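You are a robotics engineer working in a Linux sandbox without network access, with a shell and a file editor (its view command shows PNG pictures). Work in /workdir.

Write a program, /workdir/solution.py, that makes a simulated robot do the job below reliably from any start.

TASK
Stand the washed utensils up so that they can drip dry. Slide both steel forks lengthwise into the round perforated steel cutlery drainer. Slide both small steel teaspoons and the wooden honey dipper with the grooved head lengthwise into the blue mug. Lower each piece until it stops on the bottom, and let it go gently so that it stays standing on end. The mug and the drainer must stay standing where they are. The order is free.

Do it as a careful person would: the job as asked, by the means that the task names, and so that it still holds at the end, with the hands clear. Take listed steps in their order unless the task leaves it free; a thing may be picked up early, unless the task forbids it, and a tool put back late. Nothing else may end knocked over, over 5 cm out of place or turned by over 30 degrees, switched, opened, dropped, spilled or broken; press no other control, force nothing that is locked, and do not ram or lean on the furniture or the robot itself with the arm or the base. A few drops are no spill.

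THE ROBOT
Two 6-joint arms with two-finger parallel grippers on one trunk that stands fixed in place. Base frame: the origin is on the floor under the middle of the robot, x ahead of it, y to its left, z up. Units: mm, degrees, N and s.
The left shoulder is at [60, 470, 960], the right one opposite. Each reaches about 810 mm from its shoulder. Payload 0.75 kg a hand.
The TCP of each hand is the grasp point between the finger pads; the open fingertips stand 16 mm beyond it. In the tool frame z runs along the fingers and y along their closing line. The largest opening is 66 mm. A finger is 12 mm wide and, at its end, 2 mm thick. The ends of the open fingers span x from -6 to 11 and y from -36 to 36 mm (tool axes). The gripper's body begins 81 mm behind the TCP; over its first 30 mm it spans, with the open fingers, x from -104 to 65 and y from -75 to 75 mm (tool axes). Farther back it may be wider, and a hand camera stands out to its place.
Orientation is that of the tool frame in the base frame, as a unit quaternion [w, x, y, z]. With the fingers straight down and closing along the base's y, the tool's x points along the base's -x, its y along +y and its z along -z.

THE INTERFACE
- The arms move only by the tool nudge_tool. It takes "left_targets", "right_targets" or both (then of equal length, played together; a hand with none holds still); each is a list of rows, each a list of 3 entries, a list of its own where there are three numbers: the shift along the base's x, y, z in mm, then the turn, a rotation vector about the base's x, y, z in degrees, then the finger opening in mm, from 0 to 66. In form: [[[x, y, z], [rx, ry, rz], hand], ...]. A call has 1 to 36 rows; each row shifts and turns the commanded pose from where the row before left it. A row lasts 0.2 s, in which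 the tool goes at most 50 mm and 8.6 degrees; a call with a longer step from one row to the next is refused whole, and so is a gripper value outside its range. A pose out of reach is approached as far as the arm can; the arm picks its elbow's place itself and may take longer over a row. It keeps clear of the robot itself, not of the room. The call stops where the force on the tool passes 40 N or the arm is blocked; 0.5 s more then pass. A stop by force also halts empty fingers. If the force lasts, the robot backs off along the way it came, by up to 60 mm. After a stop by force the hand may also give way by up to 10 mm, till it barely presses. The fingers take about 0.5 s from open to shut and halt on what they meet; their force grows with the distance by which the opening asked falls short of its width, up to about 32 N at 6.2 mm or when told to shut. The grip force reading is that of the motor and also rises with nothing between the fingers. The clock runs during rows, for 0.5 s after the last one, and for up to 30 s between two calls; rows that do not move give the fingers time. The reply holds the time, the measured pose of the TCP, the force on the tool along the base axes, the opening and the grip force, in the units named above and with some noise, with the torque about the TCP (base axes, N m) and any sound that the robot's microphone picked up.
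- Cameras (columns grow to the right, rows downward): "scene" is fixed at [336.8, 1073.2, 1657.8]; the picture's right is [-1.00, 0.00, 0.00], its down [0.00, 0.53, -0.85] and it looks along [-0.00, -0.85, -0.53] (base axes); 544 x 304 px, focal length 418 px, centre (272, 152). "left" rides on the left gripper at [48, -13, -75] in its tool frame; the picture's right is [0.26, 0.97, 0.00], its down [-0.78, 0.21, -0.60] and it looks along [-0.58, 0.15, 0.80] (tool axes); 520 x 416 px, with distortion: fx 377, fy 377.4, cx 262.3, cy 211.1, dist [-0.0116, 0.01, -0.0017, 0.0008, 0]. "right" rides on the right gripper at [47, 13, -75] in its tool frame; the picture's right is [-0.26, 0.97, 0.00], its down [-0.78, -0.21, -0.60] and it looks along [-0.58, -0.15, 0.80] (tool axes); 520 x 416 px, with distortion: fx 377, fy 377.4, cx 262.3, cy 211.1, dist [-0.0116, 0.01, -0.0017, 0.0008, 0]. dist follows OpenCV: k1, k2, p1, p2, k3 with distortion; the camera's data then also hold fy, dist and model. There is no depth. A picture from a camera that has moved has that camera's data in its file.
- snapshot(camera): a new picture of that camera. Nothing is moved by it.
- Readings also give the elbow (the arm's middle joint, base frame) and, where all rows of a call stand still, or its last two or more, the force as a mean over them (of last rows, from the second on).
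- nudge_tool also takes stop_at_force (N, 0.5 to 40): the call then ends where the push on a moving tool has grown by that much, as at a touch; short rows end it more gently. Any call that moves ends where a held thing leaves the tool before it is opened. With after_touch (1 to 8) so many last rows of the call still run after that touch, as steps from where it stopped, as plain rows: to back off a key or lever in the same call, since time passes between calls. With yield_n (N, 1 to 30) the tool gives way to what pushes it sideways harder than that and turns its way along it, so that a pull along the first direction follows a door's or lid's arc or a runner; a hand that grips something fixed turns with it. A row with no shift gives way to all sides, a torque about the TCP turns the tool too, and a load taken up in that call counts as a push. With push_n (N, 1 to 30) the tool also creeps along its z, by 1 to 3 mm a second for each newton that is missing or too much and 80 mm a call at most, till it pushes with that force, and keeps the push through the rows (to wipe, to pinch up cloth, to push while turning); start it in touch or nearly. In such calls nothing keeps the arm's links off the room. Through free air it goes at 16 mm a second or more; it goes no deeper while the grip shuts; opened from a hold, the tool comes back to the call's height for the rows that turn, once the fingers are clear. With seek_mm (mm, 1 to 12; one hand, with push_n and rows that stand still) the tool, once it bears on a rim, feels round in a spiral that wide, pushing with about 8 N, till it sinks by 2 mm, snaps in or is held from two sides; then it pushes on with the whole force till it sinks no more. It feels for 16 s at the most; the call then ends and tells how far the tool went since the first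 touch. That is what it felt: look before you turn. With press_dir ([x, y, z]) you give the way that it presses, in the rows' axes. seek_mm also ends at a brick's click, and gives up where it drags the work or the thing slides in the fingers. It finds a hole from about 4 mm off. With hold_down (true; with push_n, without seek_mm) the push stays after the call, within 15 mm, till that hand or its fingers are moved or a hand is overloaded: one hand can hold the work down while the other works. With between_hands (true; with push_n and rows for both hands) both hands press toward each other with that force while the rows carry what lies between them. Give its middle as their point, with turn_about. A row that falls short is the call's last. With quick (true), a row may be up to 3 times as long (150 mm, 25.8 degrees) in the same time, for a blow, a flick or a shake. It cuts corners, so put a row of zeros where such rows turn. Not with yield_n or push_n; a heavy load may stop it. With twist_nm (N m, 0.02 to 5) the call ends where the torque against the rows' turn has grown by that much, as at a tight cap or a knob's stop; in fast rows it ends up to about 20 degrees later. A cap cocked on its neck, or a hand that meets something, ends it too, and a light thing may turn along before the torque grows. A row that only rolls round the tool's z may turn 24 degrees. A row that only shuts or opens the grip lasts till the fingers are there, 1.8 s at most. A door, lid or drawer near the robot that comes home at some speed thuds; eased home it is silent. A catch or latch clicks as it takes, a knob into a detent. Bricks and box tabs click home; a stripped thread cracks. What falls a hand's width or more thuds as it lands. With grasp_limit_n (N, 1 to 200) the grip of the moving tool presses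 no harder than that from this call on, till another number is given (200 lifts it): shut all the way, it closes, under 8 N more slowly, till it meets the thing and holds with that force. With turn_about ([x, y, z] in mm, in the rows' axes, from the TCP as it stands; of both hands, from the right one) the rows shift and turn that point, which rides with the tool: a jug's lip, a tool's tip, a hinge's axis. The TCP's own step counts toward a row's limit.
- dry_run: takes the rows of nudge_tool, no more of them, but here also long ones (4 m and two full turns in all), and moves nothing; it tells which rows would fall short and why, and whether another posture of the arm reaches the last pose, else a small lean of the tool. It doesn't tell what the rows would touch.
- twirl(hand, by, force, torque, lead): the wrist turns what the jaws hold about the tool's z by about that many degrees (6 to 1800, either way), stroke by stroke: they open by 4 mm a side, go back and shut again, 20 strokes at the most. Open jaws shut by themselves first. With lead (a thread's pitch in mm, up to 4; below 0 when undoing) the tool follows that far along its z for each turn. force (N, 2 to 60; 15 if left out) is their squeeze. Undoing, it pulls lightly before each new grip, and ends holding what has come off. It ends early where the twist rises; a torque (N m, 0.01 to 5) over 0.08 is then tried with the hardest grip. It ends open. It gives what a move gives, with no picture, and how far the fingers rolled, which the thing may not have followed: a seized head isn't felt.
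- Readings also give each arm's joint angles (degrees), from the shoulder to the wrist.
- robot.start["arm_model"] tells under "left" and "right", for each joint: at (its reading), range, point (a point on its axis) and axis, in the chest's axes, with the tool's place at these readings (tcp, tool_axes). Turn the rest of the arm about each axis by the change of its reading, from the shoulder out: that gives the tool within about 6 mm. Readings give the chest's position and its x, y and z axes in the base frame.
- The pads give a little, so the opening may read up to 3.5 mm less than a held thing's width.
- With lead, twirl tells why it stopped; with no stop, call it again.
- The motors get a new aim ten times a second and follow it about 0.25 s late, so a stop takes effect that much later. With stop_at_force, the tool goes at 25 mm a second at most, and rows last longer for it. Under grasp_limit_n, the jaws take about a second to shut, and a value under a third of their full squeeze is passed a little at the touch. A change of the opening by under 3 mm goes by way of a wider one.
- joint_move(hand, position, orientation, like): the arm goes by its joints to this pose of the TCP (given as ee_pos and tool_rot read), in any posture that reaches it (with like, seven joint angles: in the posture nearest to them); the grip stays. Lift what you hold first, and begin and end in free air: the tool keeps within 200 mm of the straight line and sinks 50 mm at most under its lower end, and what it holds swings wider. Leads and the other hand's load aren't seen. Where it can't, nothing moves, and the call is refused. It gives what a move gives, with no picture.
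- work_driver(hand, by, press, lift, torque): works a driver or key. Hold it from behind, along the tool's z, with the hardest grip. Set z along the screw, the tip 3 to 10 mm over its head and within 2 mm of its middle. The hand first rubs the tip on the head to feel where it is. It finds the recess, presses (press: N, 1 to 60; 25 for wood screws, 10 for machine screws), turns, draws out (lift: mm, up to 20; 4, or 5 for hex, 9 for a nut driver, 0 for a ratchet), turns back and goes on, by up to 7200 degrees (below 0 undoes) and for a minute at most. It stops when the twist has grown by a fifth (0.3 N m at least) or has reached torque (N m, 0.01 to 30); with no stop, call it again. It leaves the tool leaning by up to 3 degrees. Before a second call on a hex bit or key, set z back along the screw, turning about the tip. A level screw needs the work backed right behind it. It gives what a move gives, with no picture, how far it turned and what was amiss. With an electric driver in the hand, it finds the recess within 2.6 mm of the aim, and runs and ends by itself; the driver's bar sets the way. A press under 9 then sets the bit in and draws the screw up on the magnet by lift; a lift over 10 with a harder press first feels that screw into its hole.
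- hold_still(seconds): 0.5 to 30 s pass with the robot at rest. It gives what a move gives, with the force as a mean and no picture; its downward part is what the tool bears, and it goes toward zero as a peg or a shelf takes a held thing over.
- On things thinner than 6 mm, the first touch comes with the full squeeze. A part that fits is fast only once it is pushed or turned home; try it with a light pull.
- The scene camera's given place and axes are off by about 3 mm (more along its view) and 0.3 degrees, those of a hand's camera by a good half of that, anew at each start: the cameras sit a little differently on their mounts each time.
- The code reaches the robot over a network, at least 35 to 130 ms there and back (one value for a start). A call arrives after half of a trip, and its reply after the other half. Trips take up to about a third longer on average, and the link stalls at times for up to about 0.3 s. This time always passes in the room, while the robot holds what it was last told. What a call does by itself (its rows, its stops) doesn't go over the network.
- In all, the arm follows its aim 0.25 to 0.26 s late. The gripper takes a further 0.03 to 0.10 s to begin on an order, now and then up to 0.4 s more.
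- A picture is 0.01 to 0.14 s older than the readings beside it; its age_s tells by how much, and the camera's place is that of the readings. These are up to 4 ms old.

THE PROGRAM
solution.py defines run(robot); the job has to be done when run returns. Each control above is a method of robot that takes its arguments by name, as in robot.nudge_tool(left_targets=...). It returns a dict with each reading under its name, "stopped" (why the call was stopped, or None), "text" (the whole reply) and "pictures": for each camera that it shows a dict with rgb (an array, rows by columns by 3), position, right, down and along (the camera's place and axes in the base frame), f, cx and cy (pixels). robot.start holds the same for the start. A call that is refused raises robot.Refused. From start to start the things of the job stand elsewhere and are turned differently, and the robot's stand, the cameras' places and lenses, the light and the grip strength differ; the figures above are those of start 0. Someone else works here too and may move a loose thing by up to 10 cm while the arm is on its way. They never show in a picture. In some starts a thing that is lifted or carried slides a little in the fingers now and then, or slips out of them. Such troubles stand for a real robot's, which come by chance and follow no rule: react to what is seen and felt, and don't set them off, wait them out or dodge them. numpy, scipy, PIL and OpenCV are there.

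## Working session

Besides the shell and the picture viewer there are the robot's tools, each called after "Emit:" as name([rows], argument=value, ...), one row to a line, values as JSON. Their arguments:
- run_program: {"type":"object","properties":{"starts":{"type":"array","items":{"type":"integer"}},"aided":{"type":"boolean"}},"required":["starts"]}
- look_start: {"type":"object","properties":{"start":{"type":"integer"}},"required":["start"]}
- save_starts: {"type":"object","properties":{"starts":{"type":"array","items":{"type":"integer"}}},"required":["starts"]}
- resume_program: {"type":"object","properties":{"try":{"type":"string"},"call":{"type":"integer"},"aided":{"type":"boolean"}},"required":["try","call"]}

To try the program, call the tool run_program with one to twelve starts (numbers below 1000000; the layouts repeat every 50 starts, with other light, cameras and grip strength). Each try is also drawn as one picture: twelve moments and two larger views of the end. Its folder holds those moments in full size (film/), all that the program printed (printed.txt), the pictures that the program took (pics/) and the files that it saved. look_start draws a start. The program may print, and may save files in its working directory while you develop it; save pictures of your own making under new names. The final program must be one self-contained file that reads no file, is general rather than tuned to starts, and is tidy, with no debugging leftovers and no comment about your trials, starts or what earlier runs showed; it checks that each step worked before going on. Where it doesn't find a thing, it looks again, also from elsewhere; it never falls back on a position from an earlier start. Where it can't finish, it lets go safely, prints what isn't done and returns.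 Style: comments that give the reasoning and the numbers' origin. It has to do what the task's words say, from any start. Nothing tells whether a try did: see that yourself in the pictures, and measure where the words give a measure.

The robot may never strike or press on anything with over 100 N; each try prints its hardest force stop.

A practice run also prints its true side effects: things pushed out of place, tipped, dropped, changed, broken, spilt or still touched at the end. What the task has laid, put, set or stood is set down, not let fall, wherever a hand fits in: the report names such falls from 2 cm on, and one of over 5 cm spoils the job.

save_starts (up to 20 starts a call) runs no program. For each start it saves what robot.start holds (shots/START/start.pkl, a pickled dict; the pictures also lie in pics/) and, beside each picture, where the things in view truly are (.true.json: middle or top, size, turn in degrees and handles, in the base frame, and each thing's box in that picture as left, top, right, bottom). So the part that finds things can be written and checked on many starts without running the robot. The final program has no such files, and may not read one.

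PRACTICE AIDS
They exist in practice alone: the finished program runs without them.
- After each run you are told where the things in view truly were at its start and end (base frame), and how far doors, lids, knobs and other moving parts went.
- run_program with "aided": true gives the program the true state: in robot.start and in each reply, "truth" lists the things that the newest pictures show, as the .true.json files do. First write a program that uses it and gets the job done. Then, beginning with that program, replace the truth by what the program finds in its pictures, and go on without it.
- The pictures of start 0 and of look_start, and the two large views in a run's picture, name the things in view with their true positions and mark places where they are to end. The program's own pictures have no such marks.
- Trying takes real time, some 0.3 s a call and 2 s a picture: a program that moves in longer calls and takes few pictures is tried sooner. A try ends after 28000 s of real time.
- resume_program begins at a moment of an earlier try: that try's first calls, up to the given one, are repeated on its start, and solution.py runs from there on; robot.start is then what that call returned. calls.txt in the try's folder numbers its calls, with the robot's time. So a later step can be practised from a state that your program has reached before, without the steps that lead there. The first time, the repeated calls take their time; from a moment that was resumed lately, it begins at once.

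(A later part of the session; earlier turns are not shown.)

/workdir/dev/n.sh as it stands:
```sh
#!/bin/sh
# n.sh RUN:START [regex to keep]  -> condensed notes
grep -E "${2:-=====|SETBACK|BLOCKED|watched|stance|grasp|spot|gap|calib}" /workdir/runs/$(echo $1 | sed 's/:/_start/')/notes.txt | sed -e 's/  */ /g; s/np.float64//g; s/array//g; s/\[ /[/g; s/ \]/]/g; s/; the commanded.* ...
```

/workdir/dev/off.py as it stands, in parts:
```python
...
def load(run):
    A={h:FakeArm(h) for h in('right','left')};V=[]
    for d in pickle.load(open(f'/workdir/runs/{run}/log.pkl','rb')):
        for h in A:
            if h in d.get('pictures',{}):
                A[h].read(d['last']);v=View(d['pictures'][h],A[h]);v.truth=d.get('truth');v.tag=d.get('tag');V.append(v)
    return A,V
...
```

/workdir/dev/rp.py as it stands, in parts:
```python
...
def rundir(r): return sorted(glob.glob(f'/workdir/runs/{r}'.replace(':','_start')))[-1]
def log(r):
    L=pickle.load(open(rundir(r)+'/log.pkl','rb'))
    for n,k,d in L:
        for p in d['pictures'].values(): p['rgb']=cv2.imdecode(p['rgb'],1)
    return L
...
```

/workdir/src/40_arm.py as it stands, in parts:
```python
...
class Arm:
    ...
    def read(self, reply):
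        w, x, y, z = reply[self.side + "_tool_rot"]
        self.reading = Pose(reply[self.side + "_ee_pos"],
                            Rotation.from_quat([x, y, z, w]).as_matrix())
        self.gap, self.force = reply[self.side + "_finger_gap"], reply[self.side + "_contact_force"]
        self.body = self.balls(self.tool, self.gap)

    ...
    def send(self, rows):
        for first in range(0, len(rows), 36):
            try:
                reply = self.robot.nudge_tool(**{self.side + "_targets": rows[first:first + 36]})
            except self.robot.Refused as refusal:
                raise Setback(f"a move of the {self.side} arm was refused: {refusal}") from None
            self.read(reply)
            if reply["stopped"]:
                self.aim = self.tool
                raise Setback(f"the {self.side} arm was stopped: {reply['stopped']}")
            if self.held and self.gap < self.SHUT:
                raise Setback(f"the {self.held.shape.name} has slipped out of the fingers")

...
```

Emit:
run_program(starts=[31,32,34,35,36,37,38,39], aided=true)

```text
start 31: the program ran to its end; ended at 760 s after 402 calls; force stops 0; side effects: none; picture: runs/022_start31/film.png
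truly, at the start (base frame, mm): fork middle [395.0, -330.0, 911.0], turned -90.0 degrees; fork middle [455.0, -330.0, 911.0], turned -90.0 degrees; teaspoon middle [380.0, 133.0, 907.0], turned -86.0 degrees; small spoon middle [459.0, 184.0, 902.0], turned 0.0 degrees; honey dipper middle [519.0, -278.0, 909.0], turned 0.0 degrees; mug middle [430.0, -135.0, 947.0], turned 0.0 degrees; black plate middle [569.0, -29.0, 1168.0], turned -80.0 degrees; drinking glass middle [605.0, -103.0, 1034.0], turned -89.0 degrees; drinking glass middle [641.0, 63.0, 1034.0], turned -10.0 degrees; deep bowl middle [670.0, -12.0, 1158.0], turned -77.0 degrees; drinking glass middle [673.0, -91.0, 1034.0], turned -69.0 degrees; cutlery drainer middle [660.0, -229.0, 967.0], turned -72.0 degrees; bamboo dish rack middle [701.0, -6.0, 1021.0], turned -80.0 degrees; flowered plate middle [717.0, -3.0, 1183.0], turned -77.0 degrees
truly, at the end (base frame, mm): fork middle [631.0, -263.0, 1000.0], turned 47.0 degrees; fork middle [657.0, -272.0, 999.0], turned 76.0 degrees; teaspoon middle [429.0, -117.0, 974.0], turned -133.0 degrees; small spoon middle [396.0, -160.0, 974.0], turned -29.0 degrees; honey dipper middle [396.0, -111.0, 985.0], turned 30.0 degrees; mug middle [430.0, -135.0, 947.0], turned 0.0 degrees
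truly, parts that move: pan cupboard door turns from 0 (shut) to 92 (open) degrees: 0 at the start, 0 to 0 on the way, 0 at the end
All five pieces were stood up.

start 32: the program ran to its end; ended at 787 s after 417 calls; force stops 0; side effects: none; picture: runs/022_start32/film.png
truly, at the start (base frame, mm): fork middle [286.0, -188.0, 911.0], turned -87.0 degrees; fork middle [347.0, -174.0, 911.0], turned -86.0 degrees; teaspoon middle [295.0, 202.0, 907.0], turned 81.0 degrees; mug top [293.0, 51.0, 907.0], turned -2.0 degrees; small spoon middle [359.0, 284.0, 902.0], turned 0.0 degrees; honey dipper middle [419.0, -178.0, 909.0], turned 0.0 degrees; mug middle [311.0, 50.0, 947.0], turned -2.0 degrees; black plate middle [469.0, 71.0, 1168.0], turned -80.0 degrees; drinking glass middle [505.0, -3.0, 1034.0], turned -89.0 degrees; drinking glass middle [541.0, 163.0, 1034.0], turned -10.0 degrees; deep bowl middle [570.0, 88.0, 1158.0], turned -77.0 degrees; drinking glass middle [573.0, 9.0, 1034.0], turned -69.0 degrees; cutlery drainer middle [560.0, -129.0, 967.0], turned -72.0 degrees; bamboo dish rack middle [601.0, 94.0, 1021.0], turned -80.0 degrees; flowered plate middle [617.0, 97.0, 1183.0], turned -77.0 degrees; drinking glass middle [642.0, 21.0, 1034.0], turned -51.0 degrees
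truly, at the end (base frame, mm): fork middle [546.0, -91.0, 999.0], turned -84.0 degrees; fork middle [557.0, -173.0, 1000.0], turned 83.0 degrees; honey dipper middle [318.0, 67.0, 985.0], turned -90.0 degrees; black plate middle [469.0, 71.0, 1168.0], turned -80.0 degrees; deep bowl middle [570.0, 88.0, 1158.0], turned -77.0 degrees; mug middle [311.0, 50.0, 947.0], turned -2.0 degrees; dish cloth middle [567.0, -264.0, 910.0], its own corners [[466.0, -220.0, 903.0], [474.0, -318.0, 912.0], [664.0, -280.0, 919.0], [662.0, -234.0, 903.0]], 39% lying open; tap spout middle [649.0, -606.0, 1189.0], turned to 0.0 degrees (shut -15.0, open 50.0); flowered plate middle [617.0, 97.0, 1183.0], turned -77.0 degrees; bamboo dish rack middle [601.0, 94.0, 1021.0], turned -80.0 degrees; drinking glass middle [505.0, -3.0, 1034.0], turned -89.0 degrees; cutlery drainer middle [560.0, -129.0, 967.0], turned -72.0 degrees
truly, parts that move: tap spout turns from -15 (shut) to 50 (open) degrees: 0 at the start, 0 to 0 on the way, 0 at the end
Setback: the fork is no longer where it was seen.
All five pieces were stood up.

start 34: the program ran to its end; ended at 751 s after 404 calls; force stops 0; side effects: none; picture: runs/022_start34/film.png
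truly, at the start (base frame, mm): fork middle [381.0, -223.0, 911.0], turned 79.0 degrees; fork middle [460.0, -212.0, 911.0], turned 94.0 degrees; teaspoon middle [376.0, 179.0, 907.0], turned -78.0 degrees; small spoon middle [459.0, 284.0, 902.0], turned 0.0 degrees; honey dipper middle [519.0, -178.0, 909.0], turned 0.0 degrees; mug middle [380.0, 11.0, 947.0], turned -91.0 degrees; black plate middle [569.0, 71.0, 1168.0], turned -80.0 degrees; drinking glass middle [605.0, -3.0, 1034.0], turned -89.0 degrees; cutlery drainer middle [621.0, -134.0, 967.0], turned -90.0 degrees; drinking glass middle [641.0, 163.0, 1034.0], turned -10.0 degrees; drinking glass middle [673.0, 9.0, 1034.0], turned -69.0 degrees; deep bowl middle [670.0, 88.0, 1158.0], turned -77.0 degrees; dish cloth middle [667.0, -264.0, 910.0], its own corners [[566.0, -220.0, 903.0], [574.0, -318.0, 912.0], [764.0, -280.0, 919.0], [762.0, -234.0, 903.0]], 39% lying open; bamboo dish rack middle [701.0, 94.0, 1021.0], turned -80.0 degrees; flowered plate middle [717.0, 97.0, 1183.0], turned -77.0 degrees
truly, at the end (base frame, mm): fork middle [577.0, -135.0, 1000.0], turned 0.0 degrees; fork middle [583.0, -147.0, 998.0], turned 21.0 degrees; teaspoon middle [408.0, 29.0, 974.0], turned 173.0 degrees; mug top [380.0, 29.0, 907.0], turned -91.0 degrees; small spoon middle [362.0, 7.0, 974.0], turned -31.0 degrees; honey dipper middle [370.0, 57.0, 985.0], turned -86.0 degrees; black plate middle [569.0, 71.0, 1168.0], turned -80.0 degrees; mug middle [380.0, 11.0, 947.0], turned -91.0 degrees
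truly, parts that move: tap spout turns from -15 (shut) to 50 (open) degrees: 0 at the start, 0 to 0 on the way, 0 at the end
All five pieces were stood up.

start 35: the program ran to its end; ended at 930 s after 488 calls; force stops 0; side effects: none; picture: runs/022_start35/film.png
truly, at the start (base frame, mm): fork middle [337.0, -329.0, 911.0], turned -84.0 degrees; fork middle [405.0, -330.0, 911.0], turned -90.0 degrees; teaspoon middle [349.0, 149.0, 907.0], turned 100.0 degrees; small spoon middle [409.0, 184.0, 902.0], turned 0.0 degrees; honey dipper middle [469.0, -278.0, 909.0], turned 0.0 degrees; black plate middle [519.0, -29.0, 1168.0], turned -80.0 degrees; mug middle [384.0, -150.0, 947.0], turned 114.0 degrees; drinking glass middle [555.0, -103.0, 1034.0], turned -89.0 degrees; drinking glass middle [591.0, 63.0, 1034.0], turned -10.0 degrees; deep bowl middle [620.0, -12.0, 1158.0], turned -77.0 degrees; drinking glass middle [623.0, -91.0, 1034.0], turned -69.0 degrees; bamboo dish rack middle [651.0, -6.0, 1021.0], turned -80.0 degrees; flowered plate middle [667.0, -3.0, 1183.0], turned -77.0 degrees; cutlery drainer middle [610.0, -229.0, 967.0], turned -72.0 degrees; grey-rimmed plate middle [695.0, 6.0, 1158.0], turned -78.0 degrees; drinking glass middle [692.0, -79.0, 1034.0], turned -51.0 degrees
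truly, at the end (base frame, mm): fork middle [591.0, -269.0, 1000.0], turned 60.0 degrees; fork middle [637.0, -209.0, 995.0], turned -128.0 degrees; teaspoon middle [388.0, -191.0, 972.0], turned 112.0 degrees; small spoon middle [383.0, -177.0, 963.0], turned -10.0 degrees; honey dipper middle [420.0, -161.0, 985.0], turned 9.0 degrees; mug middle [384.0, -150.0, 947.0], turned 114.0 degrees; dish cloth middle [617.0, -364.0, 910.0], its own corners [[516.0, -320.0, 903.0], [524.0, -418.0, 912.0], [714.0, -380.0, 919.0], [712.0, -334.0, 903.0]], 39% lying open; drinking glass middle [555.0, -103.0, 1034.0], turned -89.0 degrees; cutlery drainer middle [611.0, -229.0, 967.0], turned -72.0 degrees; black plate middle [519.0, -29.0, 1168.0], turned -80.0 degrees
Setback: the fork has slipped out of the fingers.
All five pieces were stood up.

start 36: the program ran to its end; ended at 798 s after 399 calls; force stops 0; side effects: none; picture: runs/022_start36/film.png
truly, at the start (base frame, mm): fork middle [295.0, -330.0, 911.0], turned -90.0 degrees; fork middle [363.0, -318.0, 911.0], turned 83.0 degrees; teaspoon middle [270.0, 159.0, 907.0], turned 82.0 degrees; mug top [347.0, 24.0, 907.0], turned 177.0 degrees; small spoon middle [359.0, 184.0, 902.0], turned 0.0 degrees; honey dipper middle [419.0, -278.0, 909.0], turned 0.0 degrees; mug middle [329.0, 25.0, 947.0], turned 177.0 degrees; black plate middle [469.0, -29.0, 1168.0], turned -80.0 degrees; drinking glass middle [505.0, -103.0, 1034.0], turned -89.0 degrees; drinking glass middle [541.0, 63.0, 1034.0], turned -10.0 degrees; cutlery drainer middle [560.0, -229.0, 967.0], turned -72.0 degrees; deep bowl middle [570.0, -12.0, 1158.0], turned -77.0 degrees; drinking glass middle [573.0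, -91.0, 1034.0], turned -69.0 degrees; bamboo dish rack middle [601.0, -6.0, 1021.0], turned -80.0 degrees; dish cloth middle [567.0, -364.0, 910.0], its own corners [[466.0, -320.0, 903.0], [474.0, -417.0, 912.0], [664.0, -380.0, 919.0], [662.0, -334.0, 903.0]], 39% lying open; nylon fork middle [650.0, -214.0, 998.0], turned -21.0 degrees
truly, at the end (base frame, mm): fork middle [529.0, -263.0, 1001.0], turned 47.0 degrees; fork middle [523.0, -220.0, 997.0], turned -1.0 degrees; teaspoon middle [370.0, 19.0, 973.0], turned 149.0 degrees; mug top [347.0, 24.0, 907.0], turned 177.0 degrees; small spoon middle [368.0, 7.0, 974.0], turned 23.0 degrees; honey dipper middle [317.0, 27.0, 985.0], turned -18.0 degrees; dish cloth middle [567.0, -364.0, 910.0], its own corners [[466.0, -320.0, 903.0], [474.0, -417.0, 912.0], [664.0, -380.0, 919.0], [662.0, -334.0, 903.0]], 39% lying open; cutlery drainer middle [561.0, -229.0, 967.0], turned -72.0 degrees; drinking glass middle [505.0, -103.0, 1034.0], turned -89.0 degrees; mug middle [329.0, 25.0, 947.0], turned 177.0 degrees; black plate middle [469.0, -29.0, 1168.0], turned -80.0 degrees; nylon fork middle [650.0, -214.0, 998.0], turned -21.0 degrees; drinking glass middle [573.0, -91.0, 1034.0], turned -69.0 degrees
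truly, parts that move: pan cupboard door turns from 0 (shut) to 92 (open) degrees: 0 at the start, 0 to 0 on the way, 0 at the end
All five pieces were stood up.

start 37: the program ran to its end; ended at 824 s after 395 calls; force stops 0; side effects: none; picture: runs/022_start37/film.png
truly, at the start (base frame, mm): fork middle [345.0, -280.0, 911.0], turned -90.0 degrees; fork middle [409.0, -286.0, 911.0], turned -81.0 degrees; teaspoon middle [328.0, 226.0, 907.0], turned 99.0 degrees; small spoon middle [409.0, 234.0, 902.0], turned 0.0 degrees; honey dipper middle [469.0, -228.0, 909.0], turned 0.0 degrees; mug middle [388.0, -94.0, 947.0], turned -179.0 degrees; black plate middle [519.0, 21.0, 1168.0], turned -80.0 degrees; drinking glass middle [555.0, -53.0, 1034.0], turned -89.0 degrees; drinking glass middle [591.0, 113.0, 1034.0], turned -10.0 degrees; cutlery drainer middle [610.0, -179.0, 967.0], turned -72.0 degrees; deep bowl middle [620.0, 38.0, 1158.0], turned -77.0 degrees; drinking glass middle [623.0, -41.0, 1034.0], turned -69.0 degrees; bamboo dish rack middle [651.0, 44.0, 1021.0], turned -80.0 degrees; dish cloth middle [617.0, -314.0, 910.0], its own corners [[516.0, -270.0, 903.0], [524.0, -368.0, 912.0], [714.0, -330.0, 919.0], [712.0, -284.0, 903.0]], 39% lying open; flowered plate middle [667.0, 47.0, 1183.0], turned -77.0 degrees; nylon fork middle [699.0, -164.0, 998.0], turned -21.0 degrees
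truly, at the end (base frame, mm): fork middle [569.0, -196.0, 1000.0], turned 27.0 degrees; fork middle [618.0, -224.0, 1000.0], turned 96.0 degrees; teaspoon middle [394.0, -119.0, 975.0], turned 51.0 degrees; small spoon middle [385.0, -108.0, 974.0], turned -12.0 degrees; honey dipper middle [409.0, -67.0, 983.0], turned 4.0 degrees; black plate middle [519.0, 21.0, 1168.0], turned -80.0 degrees; mug middle [388.0, -94.0, 947.0], turned -180.0 degrees; dish cloth middle [617.0, -314.0, 910.0], its own corners [[516.0, -270.0, 903.0], [524.0, -368.0, 912.0], [714.0, -330.0, 919.0], [712.0, -284.0, 903.0]], 39% lying open; cutlery drainer middle [610.0, -179.0, 967.0], turned -72.0 degrees; deep bowl middle [620.0, 38.0, 1158.0], turned -77.0 degrees
All five pieces were stood up.

start 38: the program ran to its end; ended at 768 s after 406 calls; force stops 0; side effects: none; picture: runs/022_start38/film.png
truly, at the start (base frame, mm): fork middle [350.0, -221.0, 911.0], turned 94.0 degrees; fork middle [415.0, -177.0, 911.0], turned -94.0 degrees; teaspoon middle [347.0, 199.0, 907.0], turned 102.0 degrees; small spoon middle [409.0, 284.0, 902.0], turned 0.0 degrees; honey dipper middle [469.0, -178.0, 909.0], turned 0.0 degrees; mug middle [356.0, 10.0, 947.0], turned 161.0 degrees; black plate middle [519.0, 71.0, 1168.0], turned -80.0 degrees; drinking glass middle [555.0, -3.0, 1034.0], turned -89.0 degrees; cutlery drainer middle [577.0, -153.0, 967.0], turned 92.0 degrees; drinking glass middle [591.0, 163.0, 1034.0], turned -10.0 degrees; deep bowl middle [620.0, 88.0, 1158.0], turned -77.0 degrees; drinking glass middle [623.0, 9.0, 1034.0], turned -69.0 degrees; dish cloth middle [617.0, -264.0, 910.0], its own corners [[516.0, -220.0,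 903.0], [524.0, -317.0, 912.0], [714.0, -280.0, 919.0], [712.0, -234.0, 903.0]], 39% lying open; bamboo dish rack middle [651.0, 94.0, 1021.0], turned -80.0 degrees; nylon fork middle [700.0, -114.0, 998.0], turned -21.0 degrees; utensil pot middle [709.0, -88.0, 963.0], turned -90.0 degrees
truly, at the end (base frame, mm): fork middle [530.0, -142.0, 1001.0], turned -14.0 degrees; fork middle [574.0, -197.0, 1000.0], turned 83.0 degrees; teaspoon middle [376.0, -26.0, 976.0], turned 89.0 degrees; mug top [373.0, 4.0, 907.0], turned 161.0 degrees; small spoon middle [357.0, -17.0, 974.0], turned -5.0 degrees; honey dipper middle [360.0, 29.0, 984.0], turned -103.0 degrees; black plate middle [519.0, 71.0, 1168.0], turned -80.0 degrees; drinking glass middle [591.0, 163.0, 1034.0], turned -10.0 degrees; deep bowl middle [620.0, 88.0, 1158.0], turned -77.0 degrees; mug middle [356.0, 10.0, 947.0], turned 161.0 degrees; cutlery drainer middle [577.0, -153.0, 967.0], turned 92.0 degrees; dish cloth middle [617.0, -264.0, 910.0], its own corners [[516.0, -220.0, 903.0], [524.0, -317.0, 912.0], [714.0, -280.0, 919.0], [712.0, -234.0, 903.0]], 39% lying open
truly, parts that move: tap spout turns from -15 (shut) to 50 (open) degrees: 0 at the start, 0 to 0 on the way, 0 at the end; pan cupboard door turns from 0 (shut) to 92 (open) degrees: 0 at the start, 0 to 0 on the way, 0 at the end
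All five pieces were stood up.

start 39: the program ran to its end; ended at 1259 s after 726 calls; force stops 0; side effects: none; picture: runs/022_start39/film.png
truly, at the start (base frame, mm): fork middle [282.0, -308.0, 911.0], turned -84.0 degrees; fork middle [371.0, -287.0, 911.0], turned -97.0 degrees; teaspoon middle [300.0, 85.0, 907.0], turned -100.0 degrees; small spoon middle [359.0, 234.0, 902.0], turned 0.0 degrees; honey dipper middle [419.0, -228.0, 909.0], turned 0.0 degrees; mug middle [284.0, -101.0, 947.0], turned 89.0 degrees; cutlery drainer middle [519.0, -201.0, 967.0], turned -175.0 degrees; dish cloth middle [567.0, -314.0, 910.0], its own corners [[466.0, -270.0, 903.0], [474.0, -367.0, 912.0], [664.0, -330.0, 919.0], [662.0, -284.0, 903.0]], 39% lying open; black plate middle [469.0, 21.0, 1168.0], turned -80.0 degrees; nylon fork middle [650.0, -164.0, 998.0], turned -21.0 degrees; utensil pot middle [659.0, -138.0, 963.0], turned -90.0 degrees; deep nylon spoon middle [687.0, -148.0, 1021.0], turned -61.0 degrees; drinking glass middle [541.0, 113.0, 1034.0], turned -10.0 degrees; deep bowl middle [570.0, 38.0, 1158.0], turned -77.0 degrees; sponge middle [705.0, -264.0, 962.0]; bamboo dish rack middle [601.0, 44.0, 1021.0], turned -80.0 degrees
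truly, at the end (base frame, mm): fork middle [484.0, -225.0, 999.0], turned 56.0 degrees; fork middle [512.0, -244.0, 999.0], turned 96.0 degrees; teaspoon middle [308.0, -113.0, 973.0], turned -178.0 degrees; small spoon middle [304.0, -135.0, 975.0], turned -4.0 degrees; cutlery drainer middle [519.0, -201.0, 967.0], turned -175.0 degrees; drinking glass middle [541.0, 113.0, 1034.0], turned -10.0 degrees; mug middle [284.0, -102.0, 947.0], turned 90.0 degrees; black plate middle [469.0, 21.0, 1168.0], turned -80.0 degrees; dish cloth middle [567.0, -314.0, 910.0], its own corners [[466.0, -270.0, 903.0], [474.0, -367.0, 912.0], [664.0, -330.0, 919.0], [662.0, -284.0, 903.0]], 39% lying open; deep bowl middle [570.0, 38.0, 1158.0], turned -77.0 degrees; drinking glass middle [505.0, -53.0, 1034.0], turned -89.0 degrees; tap spout middle [649.0, -656.0, 1189.0], turned to 0.0 degrees (shut -15.0, open 50.0); flowered plate middle [617.0, 47.0, 1183.0], turned -77.0 degrees; nylon fork middle [650.0, -164.0, 998.0], turned -21.0 degrees
truly, parts that move: tap spout turns from -15 (shut) to 50 (open) degrees: 0 at the start, 0 to 0 on the way, 0 at the end
Setback: the right arm was stopped: stopped in row 13 (right hand): the held thing left the tool; the commanded pose is now the measured one.
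Setback: the right arm was stopped: stopped in row 8 (right hand): the held thing left the tool; the commanded pose is now the measured one.
Setback: the honey dipper is no longer where it was seen.
Setback: the right arm was stopped: stopped in row 11 (right hand): the held thing left the tool; the commanded pose is now the measured one.
All five pieces were stood up.
```

```bash
cd /workdir; cd dev; cat fin.py; for s in 32 35 39; do echo == $s; python3 ev.py 022_start$s | cut -c1-200 | head -40; done
```

```text
"last inspection pictures of drainer and mug for runs: fin.py 017:12 017:14 ..."
from rp import *
ims=[];names=[]
R=[r[14:] for a in sys.argv[1:] for r in sorted(glob.glob('/workdir/runs/'+a.replace(':','_start')+'*' * (':' not in a)))]
for r in R:
    L=pickle.load(open(rundir(r)+'/log.pkl','rb'));N=open(rundir(r)+'/notes.txt').read()
    for v in ('drainer','mug'):
        m=re.findall(r'\[(\d+)\] inspected '+v,N)
        if m:
            i=int(m[-1]);I=[j for j in range(i+1) if L[j][0]=='snapshot'][-3:]
            ims.append(cv2.imdecode(list(L[I[1]][2]['pictures'].values())[0]['rgb'],1)[...,::-1]);names.append(r[9:])
sheet(ims,'/workdir/v/a.png',4,0.6,names)
== 32
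022_start32
   46 84.8 MOVED fork 30 [ 294. -217.  911.] -87.0 0 hands [117, 629]
   224 388.5 MOVED teaspoon 33 [296. 200. 940.] 83.0 6 hands [645, 10]
   225 390.1 MOVED teaspoon 30 [285. 228. 939.] 82.0 6 hands [672, 10]
   226 391.6 MOVED teaspoon 22 [285. 231. 917.] 83.0 6 hands [683, 10]
   228 393.6 MOVED teaspoon 4 [286. 231. 913.] 83.0 6 hands [684, 10]
   230 395.5 MOVED teaspoon 5 [286. 231. 908.] 83.0 6 hands [686, 10]
   351 627.1 in hand honey dipper [-58.4   0.4   7.6] -> [-59.1   1.   12.7] gap 11.0
== 35
022_start35
   115 215.2 MOVED fork 9 [ 407. -321.  911.] -91.0 0 hands [40, 746]
   292 561.0 MOVED honey dipper 30 [ 471. -277.  939.] 0.0 87 hands [8, 709]
   293 563.3 MOVED honey dipper 63 [ 445. -334.  941.] 0.0 87 hands [7, 755]
   294 565.0 MOVED honey dipper 20 [ 445. -335.  921.] 0.0 87 hands [8, 762]
   296 567.1 MOVED honey dipper 5 [ 446. -335.  916.] 0.0 87 hands [7, 764]
   298 569.2 MOVED honey dipper 5 [ 445. -336.  911.] 0.0 87 hands [7, 767]
   353 669.7 in hand honey dipper [-56.8  -1.    8.3] -> [-54.3   0.8   9.7] gap 10.7
   382 733.4 MOVED fork 32 [ 408. -321.  943.] -91.0 0 hands [7, 733]
   383 736.2 MOVED fork 49 [ 326. -363.  944.] -91.0 1 hands [7, 764]
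   384 737.8 MOVED fork 24 [ 327. -364.  920.] -91.0 0 hands [6, 773]
   386 739.9 MOVED fork 5 [ 326. -364.  915.] -91.0 0 hands [7, 775]
   388 742.0 MOVED fork 4 [ 327. -364.  911.] -91.0 0 hands [7, 776]
   430 830.4 in hand fork [-74.9  -2.5  10.5] -> [-71.9  -2.5   7.8] gap 10.5
== 39
022_start39
   60 107.0 stopped in row 13 (right hand): the held thing left the tool; the commanded pose is now the measured one
   60 107.0 MOVED fork 71 [ 343. -222.  911.] -103.0 0 hands [128, 635]
   122 202.7 MOVED fork 32 [ 344. -221.  943.] -103.0 0 hands [5, 619]
   123 205.1 MOVED fork 55 [ 327. -294.  943.] -103.0 0 hands [6, 685]
   124 206.7 MOVED fork 22 [ 328. -296.  921.] -103.0 0 hands [6, 695]
   126 208.9 MOVED fork 5 [ 328. -296.  916.] -103.0 0 hands [6, 697]
   128 211.0 MOVED fork 5 [ 327. -297.  911.] -104.0 0 hands [6, 700]
   180 305.1 MOVED honey dipper 4 [ 420. -229.  913.] -1.0 91 hands [154, 660]
   183 309.5 MOVED honey dipper 4 [ 415. -226.  909.] 1.0 86 hands [162, 658]
   206 354.9 MOVED fork 32 [ 371. -286.  943.] -97.0 1 hands [5, 693]
   235 391.9 stopped in row 8 (right hand): the held thing left the tool; the commanded pose is now the measured one
   235 391.9 MOVED fork 38 [ 336. -259.  911.] -98.0 0 hands [130, 678]
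   309 543.9 in hand small spoon [-55.4  -2.5  12.5] -> [-57.8  -2.2  14.5] gap 8.6
   421 749.8 MOVED honey dipper 30 [ 417. -225.  943.] 0.0 87 hands [15, 639]
   422 752.3 MOVED honey dipper 77 [ 372. -288.  942.] 0.0 87 hands [15, 690]
   423 753.9 MOVED honey dipper 24 [ 373. -289.  918.] 0.0 87 hands [16, 701]
   425 756.0 MOVED honey dipper 5 [ 373. -289.  913.] 0.0 87 hands [15, 703]
   427 758.1 MOVED honey dipper 4 [ 373. -290.  909.] 0.0 86 hands [15, 705]
   431 762.9 MOVED honey dipper 10 [ 383. -289.  909.] 0.0 86 hands [19, 706]
   496 864.5 MOVED fork 32 [ 337. -257.  943.] -98.0 0 hands [6, 651]
   497 866.9 MOVED fork 37 [ 294. -321.  944.] -98.0 0 hands [7, 709]
   498 868.5 MOVED fork 21 [ 294. -322.  920.] -98.0 0 hands [6, 719]
   500 870.6 MOVED fork 5 [ 294. -322.  915.] -98.0 0 hands [6, 720]
   502 872.6 MOVED fork 4 [ 294. -322.  911.] -98.0 0 hands [6, 722]
   524 901.4 stopped in row 11 (right hand): the held thing left the tool; the commanded pose is now the measured one
   524 901.4 MOVED fork 7 [ 329. -259.  911.] -105.0 0 hands [135, 664]
   591 1003.6 MOVED honey dipper 4 [ 379. -290.  909.] 0.0 86 hands [58, 698]
   626 1074.9 in hand honey dipper [-55.9   3.2   2.2] -> [-51.8   4.1   7.4] gap 10.8
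   656 1127.7 MOVED fork 7 [ 330. -257.  944.] -105.0 0 hands [5, 650]
   657 1129.3 MOVED fork 7 [ 333. -290.  942.] -105.0 0 hands [6, 681]
   658 1130.9 MOVED fork 8 [ 333. -290.  920.] -105.0 0 hands [6, 689]
   660 1133.0 MOVED fork 5 [ 333. -289.  915.] -105.0 0 hands [6, 690]
   662 1135.1 MOVED fork 4 [ 333. -289.  911.] -105.0 0 hands [6, 692]
```

```bash
cd /workdir; cat /tmp/f0.txt /tmp/f1.txt | cut -c1-150; python3 dev/fs.py
```

```text
2 spot [-30 -33   0] 1.1
4 spot [-39 -21   0] 1.1
5 spot [-58 -14   0] 1.5
8 spot [ 18 133   0] 3.8
9 spot [-60   0   0] 7.2
11 spot [-69 -28   0] 1.9
13 spot [-44 -39   0] 2.5
14 spot [-44   7   0] 1.1
15 spot [-18  41   0] 1.1
16 spot [-71 -55   0] 3.5
19 spot [ 11 119   0] 3
20 spot [ 39 113   0] 3
22 spot [32 99  0] 2.9
23 spot [-58  14   0] 5.8
23 spot [-73  14   0] 1.9
23 spot [-53 -53   0] 2.7
24 spot [-58  14   0] 1.5
25 spot [-58 -14   0] 1.5
26 spot [-58 -14   0] 6.3
29 spot [-34 -49   0] 1.9
32 spot [-10  28   0] 0.76
34 spot [-58  14   0] 1.5
35 spot [-104    7    0] 5.8
35 spot [-18 -41   0] 2.9
38 spot [-44   7   0] 1.2
39 spot [-29   7   0] 7.8
39 spot [-62 -41   0] 2.5
40 spot [ 18 103   0] 2.6
42 spot [-58  14   0] 1.5
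44 spot [100  28   0] 4
45 spot [-39  21   0] 11
45 spot [-39 -21   0] 1.5
47 spot [-109  -50    0] 3.4
48 spot [-104   -7    0] 3
49 spot [ 35 -27   0] 2
49 spot [  3 134   0] 5.1
0 lean[9,12,12,12,12] wall[26,31,35,35,35] apart[483,491,497,508,508] clear[9,11,11,25,25] room[15,18,34,42,47] cost[0,0,0,1,4] gx[20,20,20,28,28] yaw[0,20,40,80,80] rcost[19,41,59,77,119] steep[2,3,3,3,3] off[-138,-134,-112,-88,-72] nw[2,2,2,2,2] hid[0,0,8,17,17]
1 lean[9,9,12,12,19] wall[18,18,22,28,31] apart[2,6,8,10,14] clear[5,8,14,14,19] room[11,17,25,36,47] cost[1,1,2,4,7] gx[20,20,20,28,28] yaw[0,0,0,42,80] rcost[19,19,24,32,83] steep[0,2,2,3,3] off[-168,-152,-122,-104,-92] nw[2,2,2,2,2] hid[0,0,4,8,17]
2 lean[9,9,12,15,23] wall[6,7,11,12,17] apart[460,462,484,496,501] clear[9,10,13,14,15] room[9,14,23,31,40] cost[0,0,0,3,6] gx[14,14,14,14,14] yaw[0,0,0,60,80] rcost[15,26,46,66,89] steep[1,1,2,3,4] off[-118,-96,-52,-4,12] nw[2,2,2,2,2] hid[0,0,0,0,0]
3 lean[9,12,15,15,23] wall[5,7,7,10,15] apart[1,6,7,8,11] clear[3,9,14,18,18] room[9,16,25,39,45] cost[1,1,2,5,14] gx[14,14,14,14,20] yaw[0,0,0,24,160] rcost[15,16,27,47,91] steep[0,0,2,2,3] off[-120,-88,-40,-14,16] nw[2,2,2,2,2] hid[0,0,0,0,0]
4 lean[9,9,9,9,12] wall[6,6,7,7,10] apart[-3,1,4,7,8] clear[3,6,12,18,23] room[8,14,29,42,50] cost[0,1,2,7,11] gx[22,22,22,30,30] yaw[0,0,0,260,260] rcost[18,19,22,92,221] steep[0,1,1,1,2] off[-126,-104,-57,-28,-20] nw[2,2,2,2,2] hid[0,0,0,0,8]
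```

```bash
cd /workdir/dev; python3 fin.py 022
```

```text
(no output)
```

View /workdir/v/a.png

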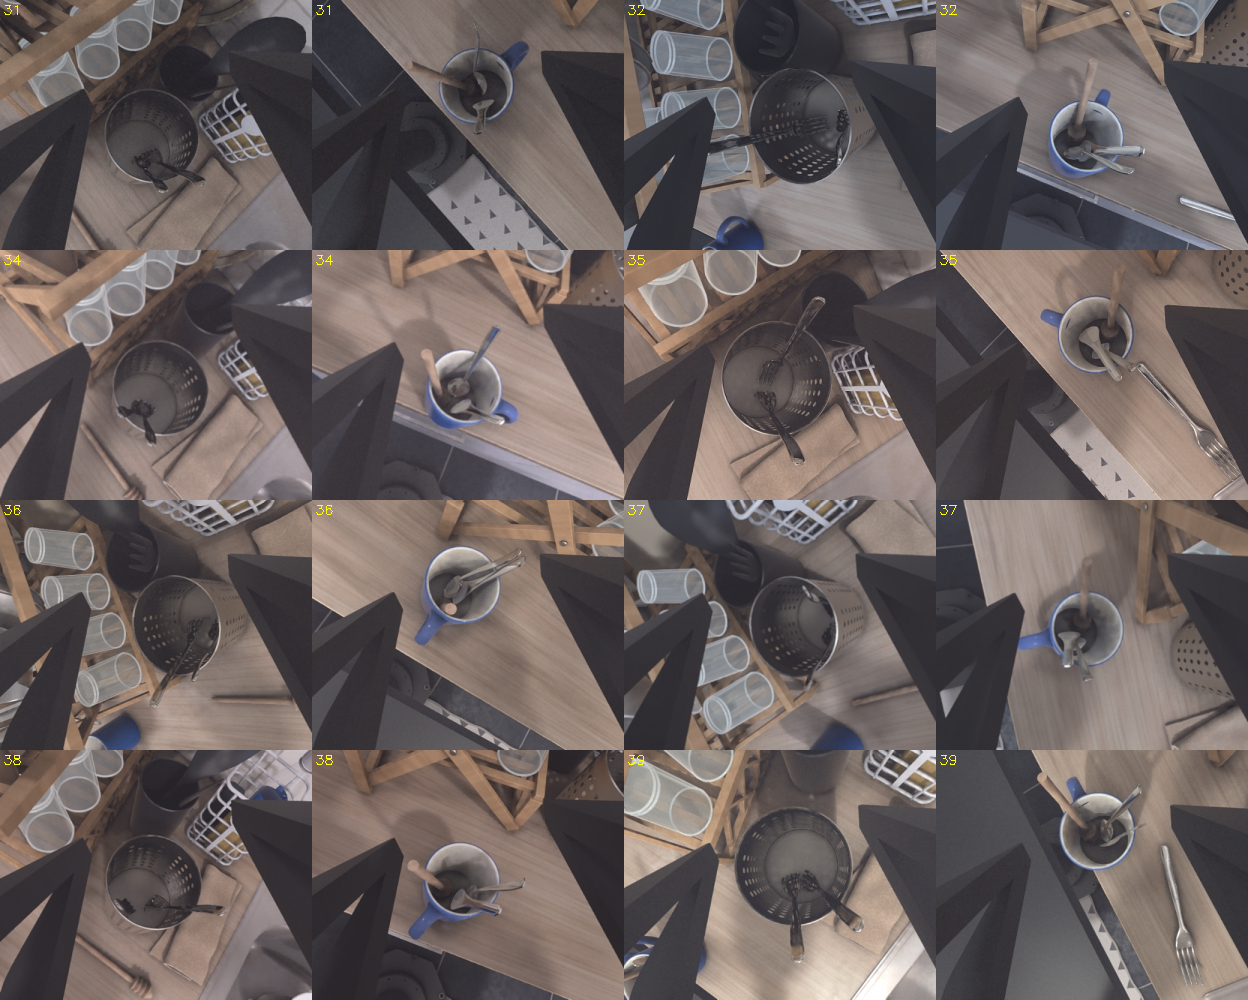

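```bash
cd /workdir/dev; ./n.sh 022:35 '=====|stance|watched|sink|inspected|SETBACK|gap|BLOCK' 190 | sed -n 12,50p; cat q6.py; cat q3.py
```

```text
[100] ===== fork right [404.4 -333.2 906.3] 0.39
[111] sink [10.4 8. 5.2 2.6 1. 0.9 0.9] [0.4 -0.7 0.9] 5.5
[114] gap 6.1 6.49
[115] SETBACK the fork has slipped out of the fingers 0.0
[154] ===== teaspoon left [350.8 147. 909.4] 0.52
[161] inspected mug [391.8 -169.1 995.3] 115.0 []
[174] sink [12.1 8.7 6.5 3.4 0.6 -1.7 -2.2 -2.2] [0.1 -0.1 -2.2] 3.21
[177] gap 8.2 8.45
[177] stance -1 -48 270 -8 15 [-7.3 -1.3 0.] 7.61 499.8 8.83 11.72 4.86
[177] stance 1 -84 300 -16 15 [-10. 2.3 0.] 5.53 500.63 9.41 13.92 6.54
[178] stance 1.0 -84 300 -16 15 [-10. 2.3 0.] 5.53 500.63 9.41 13.92 5.99
[190] watched 2 [1.7 -3.3 -0.] 0.26 [3.6 -0. -8.4]
[190] stance 1.0 -84 300 -16 15 [-10. 2.3 0.] 5.53 500.63 4.82 14.66 9.49
[205] sink [12.9 11. 5.9 5.5 1.8 0.9 0.8] [-0.2 0.7 0.8] 2.95
[215] inspected mug [392. -168.6 994.7] 115.0 [('teaspoon', 0.3, ([-1.9, -23.5, -23.3]))]
[215] ===== teaspoon left [410.2 181.2 902.9] 0.51
[227] sink [10.8 7.7 4.7 3. 1.4 -0.9 -1. -0.9] [-1.1 -0.3 -0.9] 5.85
[231] gap 8.4 8.7
[231] stance -1 -36 90 16 15 [-2.3 10. 0.] 6.67 2.42 3.17 25.35 13.55
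[231] stance 1 -84 300 -16 15 [-9.2 2.8 0.] 6.44 -0.65 7.68 14.72 11.3
[232] stance 1.0 -84 300 -16 15 [-9.2 2.8 0.] 6.44 -0.65 7.68 14.72 10.79
[244] watched 2 [4.1 0.7 -0.] 0.25 [2. 0. -3.4]
[244] stance 1.0 -84 300 -16 15 [-9.2 2.8 0.] 6.44 -0.65 4.65 14.63 13.47
[260] sink [11.8 11.3 9.1 7. 4.6 3. 2.9 2.8] [1.5 2.1 2.8] 8.48
[269] inspected mug [390.1 -166.9 1001.3] 115.0 [('teaspoon', 0.23, ([-0.2, -23.7, -27.9])), ('teaspoon', 0.12, ([-8.2, -29.5, -21.]))]
[269] ===== honey dipper right [468.2 -280.5 908.6] 0.44
[276] inspected mug [391.5 -169.1 996.4] 115.0 [('teaspoon', 0.44, ([-8. , -9.3, -31.2])), ('teaspoon', 0.21, ([-2. , -22.8, -24.6]))]
[288] sink [9.9 7.6 6.1 3.2 1.2 -0.1 -0.2 -0.2] [1.9 -2.6 -0.2] 7.5
[291] gap 6.7 7.4
[301] sink [11.8 8.7 6.1 3.8 1.3 -0.3 -0.4 -0.4] [-1.3 -1.3 -0.4] 5.3
[316] sink [10.7 8.1 5.5 3.2 0.6 -0.1 -0.1] [0.8 -0.1 -0.1] 4.21
[320] gap 6.7 7.4
[320] stance -1 0 0 0 9 [12.9 0. 0.] 7.03 -0.19 15.89 50.33 5.51
[320] stance 1 108 270 -8 9 [13.4 0.3 0.] 6.43 -0.03 6.54 27.02 8.67
[321] stance 1.0 108 270 -8 9 [13.4 0.3 0.] 6.43 -0.03 6.54 27.02 8.17
[333] watched 2 [-1.5 -0.3 -0.] 0.34 [1.3 0. -3.]
[333] stance 1.0 108 270 -8 9 [13.4 0.3 0.] 6.43 -0.03 6.96 26.56 7.45
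[349] sink [12. 9.8 8. 4.5 2.3 1.1 1. 0.9] [-0.9 -0.1 0.9] 6.45
[361] inspected mug [390.6 -169.6 1000.1] 115.0 [('teaspoon', 0.47, ([-7.1, -8.9, -33.3])), ('honey dipper', 0.34, ([29.6, 5.8, -12.1])), ('teaspoon', 0.18, ([-1.7, -24.3, -27.3]))]
"truth of a named thing per call when it changes: q6.py RUN from to NAME"
from rp import *
L=pickle.load(open(rundir(sys.argv[1])+'/log.pkl','rb'));last=None
for i in range(int(sys.argv[2]),min(len(L),int(sys.argv[3]))):
    U=[([int(x) for x in t['centre']],t.get('yaw'),t.get('tilt')) for t in L[i][2].get('truth') or [] if t['name']==sys.argv[4] and 'centre' in t]
    if U and U!=last: print(i,*U);last=U
"per-call pose + truth of named things: q3.py RUN from to name"
from rp import *
r=sys.argv[1];L=pickle.load(open(rundir(r)+'/log.pkl','rb'));A,V=rebuild(r);a=A['right'];T=None
for i in range(1,int(sys.argv[3])):
    n,k,d=L[i]
    if n!='snapshot':
        for b in A.values(): b.read(d)
        a=A['left' if 'left_targets' in k else 'right']
    if i<int(sys.argv[2]): continue
    h=min(A.values(),key=lambda b:b.gap);T=h.model.pose(h.model.joints(h.reading)+h.errors[:6])
    U=[t for t in d.get('truth') or [] if 'centre' in t and t['name'] in sys.argv[4:] and np.linalg.norm(T.at-t['centre'])<130]
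    print(i,n[:4],k.get('camera',a.side)[0],T.at,'z',(T.axes[:,2]*100).round(),'gap',h.gap,*[(t['name'][:5],[int(x) for x in t['centre']],int(t['yaw']),t['tilt'],T.into(t['centre']).round().tolist()) for t in U],d.get('stopped') or '')
```

```bash
cd /workdir/dev; python3 q6.py 022:35 244 280 'small spoon'; echo; python3 q6.py 022:35 200 280 'teaspoon'; cat > tl.py <<'E'
"final tilt of each piece per run: tl.py 022 020 .."
from rp import *
R=[r[14:] for a in sys.argv[1:] for r in sorted(glob.glob('/workdir/runs/'+a.replace(':','_start')+'*' * (':' not in a)))]
for r in R:
    L=pickle.load(open(rundir(r)+'/log.pkl','rb'));last={}
    for n,k,d in L:
        T=[t for t in d.get('truth') or [] if 'centre' in t]
        for nm in('fork','teaspoon','small spoon','honey dipper'):
            U=[(int(t['centre'][2]),t.get('tilt')) for t in T if t['name']==nm]
            if len(U)==(2 if nm=='fork' else 1): last[nm]=U
    print(r,*[f"{k[:5]}{v}" for k,v in last.items()])
E
python3 tl.py 022 020 019
```

```text
244 ([365, -172, 1131], 9.0, 164)
245 ([364, -176, 1121], 10.0, 165)
246 ([364, -175, 1097], 10.0, 165)
247 ([364, -174, 1088], 9.0, 165)
248 ([365, -175, 1071], 10.0, 165)
249 ([364, -175, 1058], 10.0, 164)
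250 ([363, -176, 1041], 9.0, 165)
251 ([363, -175, 1016], 9.0, 165)
252 ([366, -174, 997], 10.0, 164)
253 ([365, -174, 984], 10.0, 165)
254 ([365, -175, 983], 10.0, 165)
255 ([365, -175, 981], 10.0, 165)
256 ([365, -175, 979], 10.0, 165)
257 ([365, -175, 977], 10.0, 165)
258 ([366, -174, 975], 10.0, 165)
262 ([366, -174, 974], 9.0, 164)
263 ([383, -178, 963], -10.0, 144)

200 ([364, -172, 985], 12.0, 88)
201 ([364, -172, 980], 13.0, 88)
202 ([364, -172, 980], 12.0, 88)
203 ([365, -172, 976], 13.0, 88)
204 ([364, -172, 975], 11.0, 88)
209 ([389, -190, 972], 114.0, 72)
255 ([389, -191, 972], 113.0, 72)
256 ([389, -191, 972], 112.0, 72)
257 ([388, -191, 972], 112.0, 72)
258 ([388, -191, 973], 111.0, 72)
259 ([388, -191, 972], 112.0, 72)
260 ([389, -191, 972], 112.0, 72)
261 ([388, -191, 972], 112.0, 72)
263 ([389, -191, 972], 114.0, 72)
022_start31 fork[(1000, 108), (999, 111)] teasp[(974, 85)] small[(974, 165)] honey[(985, 168)]
022_start32 fork[(999, 81), (1000, 109)] teasp[(971, 69)] small[(973, 161)] honey[(985, 169)]
022_start34 fork[(1000, 109), (998, 114)] teasp[(974, 76)] small[(974, 163)] honey[(985, 169)]
022_start35 fork[(1000, 108), (995, 74)] teasp[(972, 72)] small[(963, 144)] honey[(985, 167)]
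022_start36 fork[(1001, 106), (997, 115)] teasp[(973, 76)] small[(974, 164)] honey[(985, 170)]
022_start37 fork[(1000, 107), (1000, 107)] teasp[(975, 80)] small[(974, 163)] honey[(983, 161)]
022_start38 fork[(1001, 104), (1000, 109)] teasp[(976, 82)] small[(974, 165)] honey[(984, 164)]
022_start39 fork[(999, 112), (999, 110)] teasp[(973, 73)] small[(975, 164)] honey[(985, 167)]
020_start20 fork[(983, 58), (994, 71)] teasp[(976, 82)] small[(962, 143)] honey[(985, 167)]
020_start21 fork[(998, 113), (1001, 106)] teasp[(974, 78)] small[(972, 159)] honey[(984, 166)]
020_start23 fork[(1000, 108), (998, 112)] teasp[(908, 176)] small[(974, 165)] honey[(985, 166)]
020_start26 fork[(998, 112), (998, 113)] teasp[(973, 111)] small[(974, 165)] honey[(985, 167)]
020_start27 fork[(1000, 109), (1000, 109)] teasp[(969, 71)] small[(972, 158)] honey[(985, 167)]
020_start28 fork[(999, 111), (997, 115)] teasp[(974, 77)] small[(976, 169)] honey[(985, 167)]
020_start29 fork[(1000, 109), (1000, 107)] teasp[(973, 74)] small[(972, 160)] honey[(985, 167)]
020_start30 fork[(998, 112), (1002, 103)] teasp[(967, 60)] small[(975, 167)] honey[(985, 166)]
019_start17 fork[(999, 111), (991, 68)] teasp[(975, 79)] small[(972, 159)] honey[(985, 168)]
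019_start18 fork[(1001, 105), (999, 110)] teasp[(975, 80)] small[(974, 165)] honey[(984, 166)]
019_start19 fork[(996, 74), (999, 111)] teasp[(972, 71)] small[(972, 160)] honey[(985, 167)]
019_start20 fork[(1001, 106), (998, 112)] teasp[(968, 64)] small[(963, 145)] honey[(979, 153)]
019_start21 fork[(998, 113), (996, 75)] teasp[(907, 13)] small[(974, 165)] honey[(985, 168)]
019_start23 fork[(999, 112), (1001, 103)] teasp[(907, 0)] small[(974, 163)] honey[(985, 167)]
019_start24 fork[(999, 111), (999, 110)] teasp[(973, 74)] small[(973, 161)] honey[(985, 166)]
019_start6 fork[(1000, 106), (998, 112)] teasp[(976, 84)] small[(962, 143)] honey[(985, 170)]
```

```bash
cd /workdir/dev; cat > rel.py <<'E'
"what each piece does at its release and later: rel.py 022 ..."
from rp import *
R=[r[14:] for a in sys.argv[1:] for r in sorted(glob.glob('/workdir/runs/'+a.replace(':','_start')+'*' * (':' not in a)))]
for r in R:
    L=pickle.load(open(rundir(r)+'/log.pkl','rb'));N=open(rundir(r)+'/notes.txt').read()
    ST=[(int(a),b) for a,b in re.findall(r'\[(\d+)\] stance \S+ (.*)',N)]
    for nm in('teaspoon','small spoon','honey dipper'):
        S=[]
        for i,(n,k,d) in enumerate(L):
            for t in d.get('truth') or []:
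                if t['name']==nm and 'centre' in t: S.append((i,np.array(t['centre'],float)))
        hi=[j for j,(i,c) in enumerate(S) if c[2]>1020]
        if not hi or S[-1][1][2]<940: continue
        S=S[hi[-1]:];i0=S[0][0]
        rel=next(i for i in range(i0,len(L)) if L[i][0]=='nudge_tool' and list(L[i][1].values())[0][-1][2]>1)
        c0=[c for i,c in S if i<rel][-1];ev=[];c=c0
        for i,cc in S:
            if i>=rel and np.linalg.norm(cc-c)>5: ev.append(f"+{i-rel}:{np.int32(cc-c).tolist()}");c=cc
        if np.linalg.norm(c-c0)>9: print(r,nm[:5],rel,[b for a,b in ST if a<rel][-1][:48],'|',*ev)
E
python3 rel.py 022 020 019
```

```text
022_start32 teasp 284 -108 300 -16 15 [-8.2  6.1  0. ] 5.53 4.36 10.3  | +0:[9, -21, -4]
022_start35 teasp 209 -84 300 -16 15 [-10.    2.3   0. ] 5.53 500.63 4 | +0:[25, -18, -3]
022_start35 small 263 -84 300 -16 15 [-9.2  2.8  0. ] 6.44 -0.65 4.65  | +0:[17, -4, -11]
022_start36 teasp 282 -72 90 16 15 [2.8 9.  0. ] 7.36 6.87 16.96 22.43 | +0:[3, -21, -2]
022_start37 honey 349 108 300 -16 9 [13.7  3.7  0. ] 6.05 1.18 4.99 37 | +0:[-18, 15, -2]
022_start38 honey 360 0 90 0 9 [ 0.  13.1  0. ] 6.65 7.32 10.97 24.4 0 | +2:[-14, 4, -2]
022_start39 teasp 379 -12 30 16 15 [4.4 9.5 0. ] 6.27 5.3 7.12 12.18 6 | +0:[8, -5, -2]
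020_start20 small 263 -84 0 0 23 [-0.8  7.6  0. ] 20.34 484.84 6.77 14 | +0:[0, 10, -8]
020_start26 teasp 239 -24 300 0 19 [-0.1  1.4  0. ] 14.72 491.39 12.29 | +45:[-17, 0, 0] +46:[-10, 11, 0] +49:[-1, 5, -1]
020_start27 teasp 271 -24 60 16 19 [-7.2  5.5  0. ] 11.02 3.57 16.15 3 | +0:[8, -20, -5]
020_start30 teasp 387 -96 330 -8 19 [-6.6 -1.6  0. ] 8.45 4.02 17.42 1 | +0:[8, 5, -6] +92:[-8, 6, 2]
019_start19 teasp 287 -24 30 16 19 [3.4 9.1 0. ] 6.33 3.73 14.14 16.61 | +0:[4, -14, -2]
019_start20 teasp 350 -12 30 8 19 [3.6 5.8 0. ] 8.45 3.74 11.68 19.06  | +77:[-7, 2, 4] +78:[-2, 2, -6] +81:[-4, 5, -1] +87:[-5, 2, -2]
019_start20 small 269 -84 0 0 15 [ 0.7 -6.9  0. ] 14.5 483.74 10.54 15 | +157:[-11, 0, 1] +159:[-4, 6, -4] +161:[4, 4, -3] +165:[1, 6, -5]
019_start20 honey 438 84 60 16 12 [-13.5  -0.9   0. ] 5.86 -2.93 11.96 | +0:[10, 7, -8]
019_start6 small 200 -84 300 -8 23 [3.5 8.  0. ] 15.88 486.73 6.15 11 | +0:[13, 0, -10]
```

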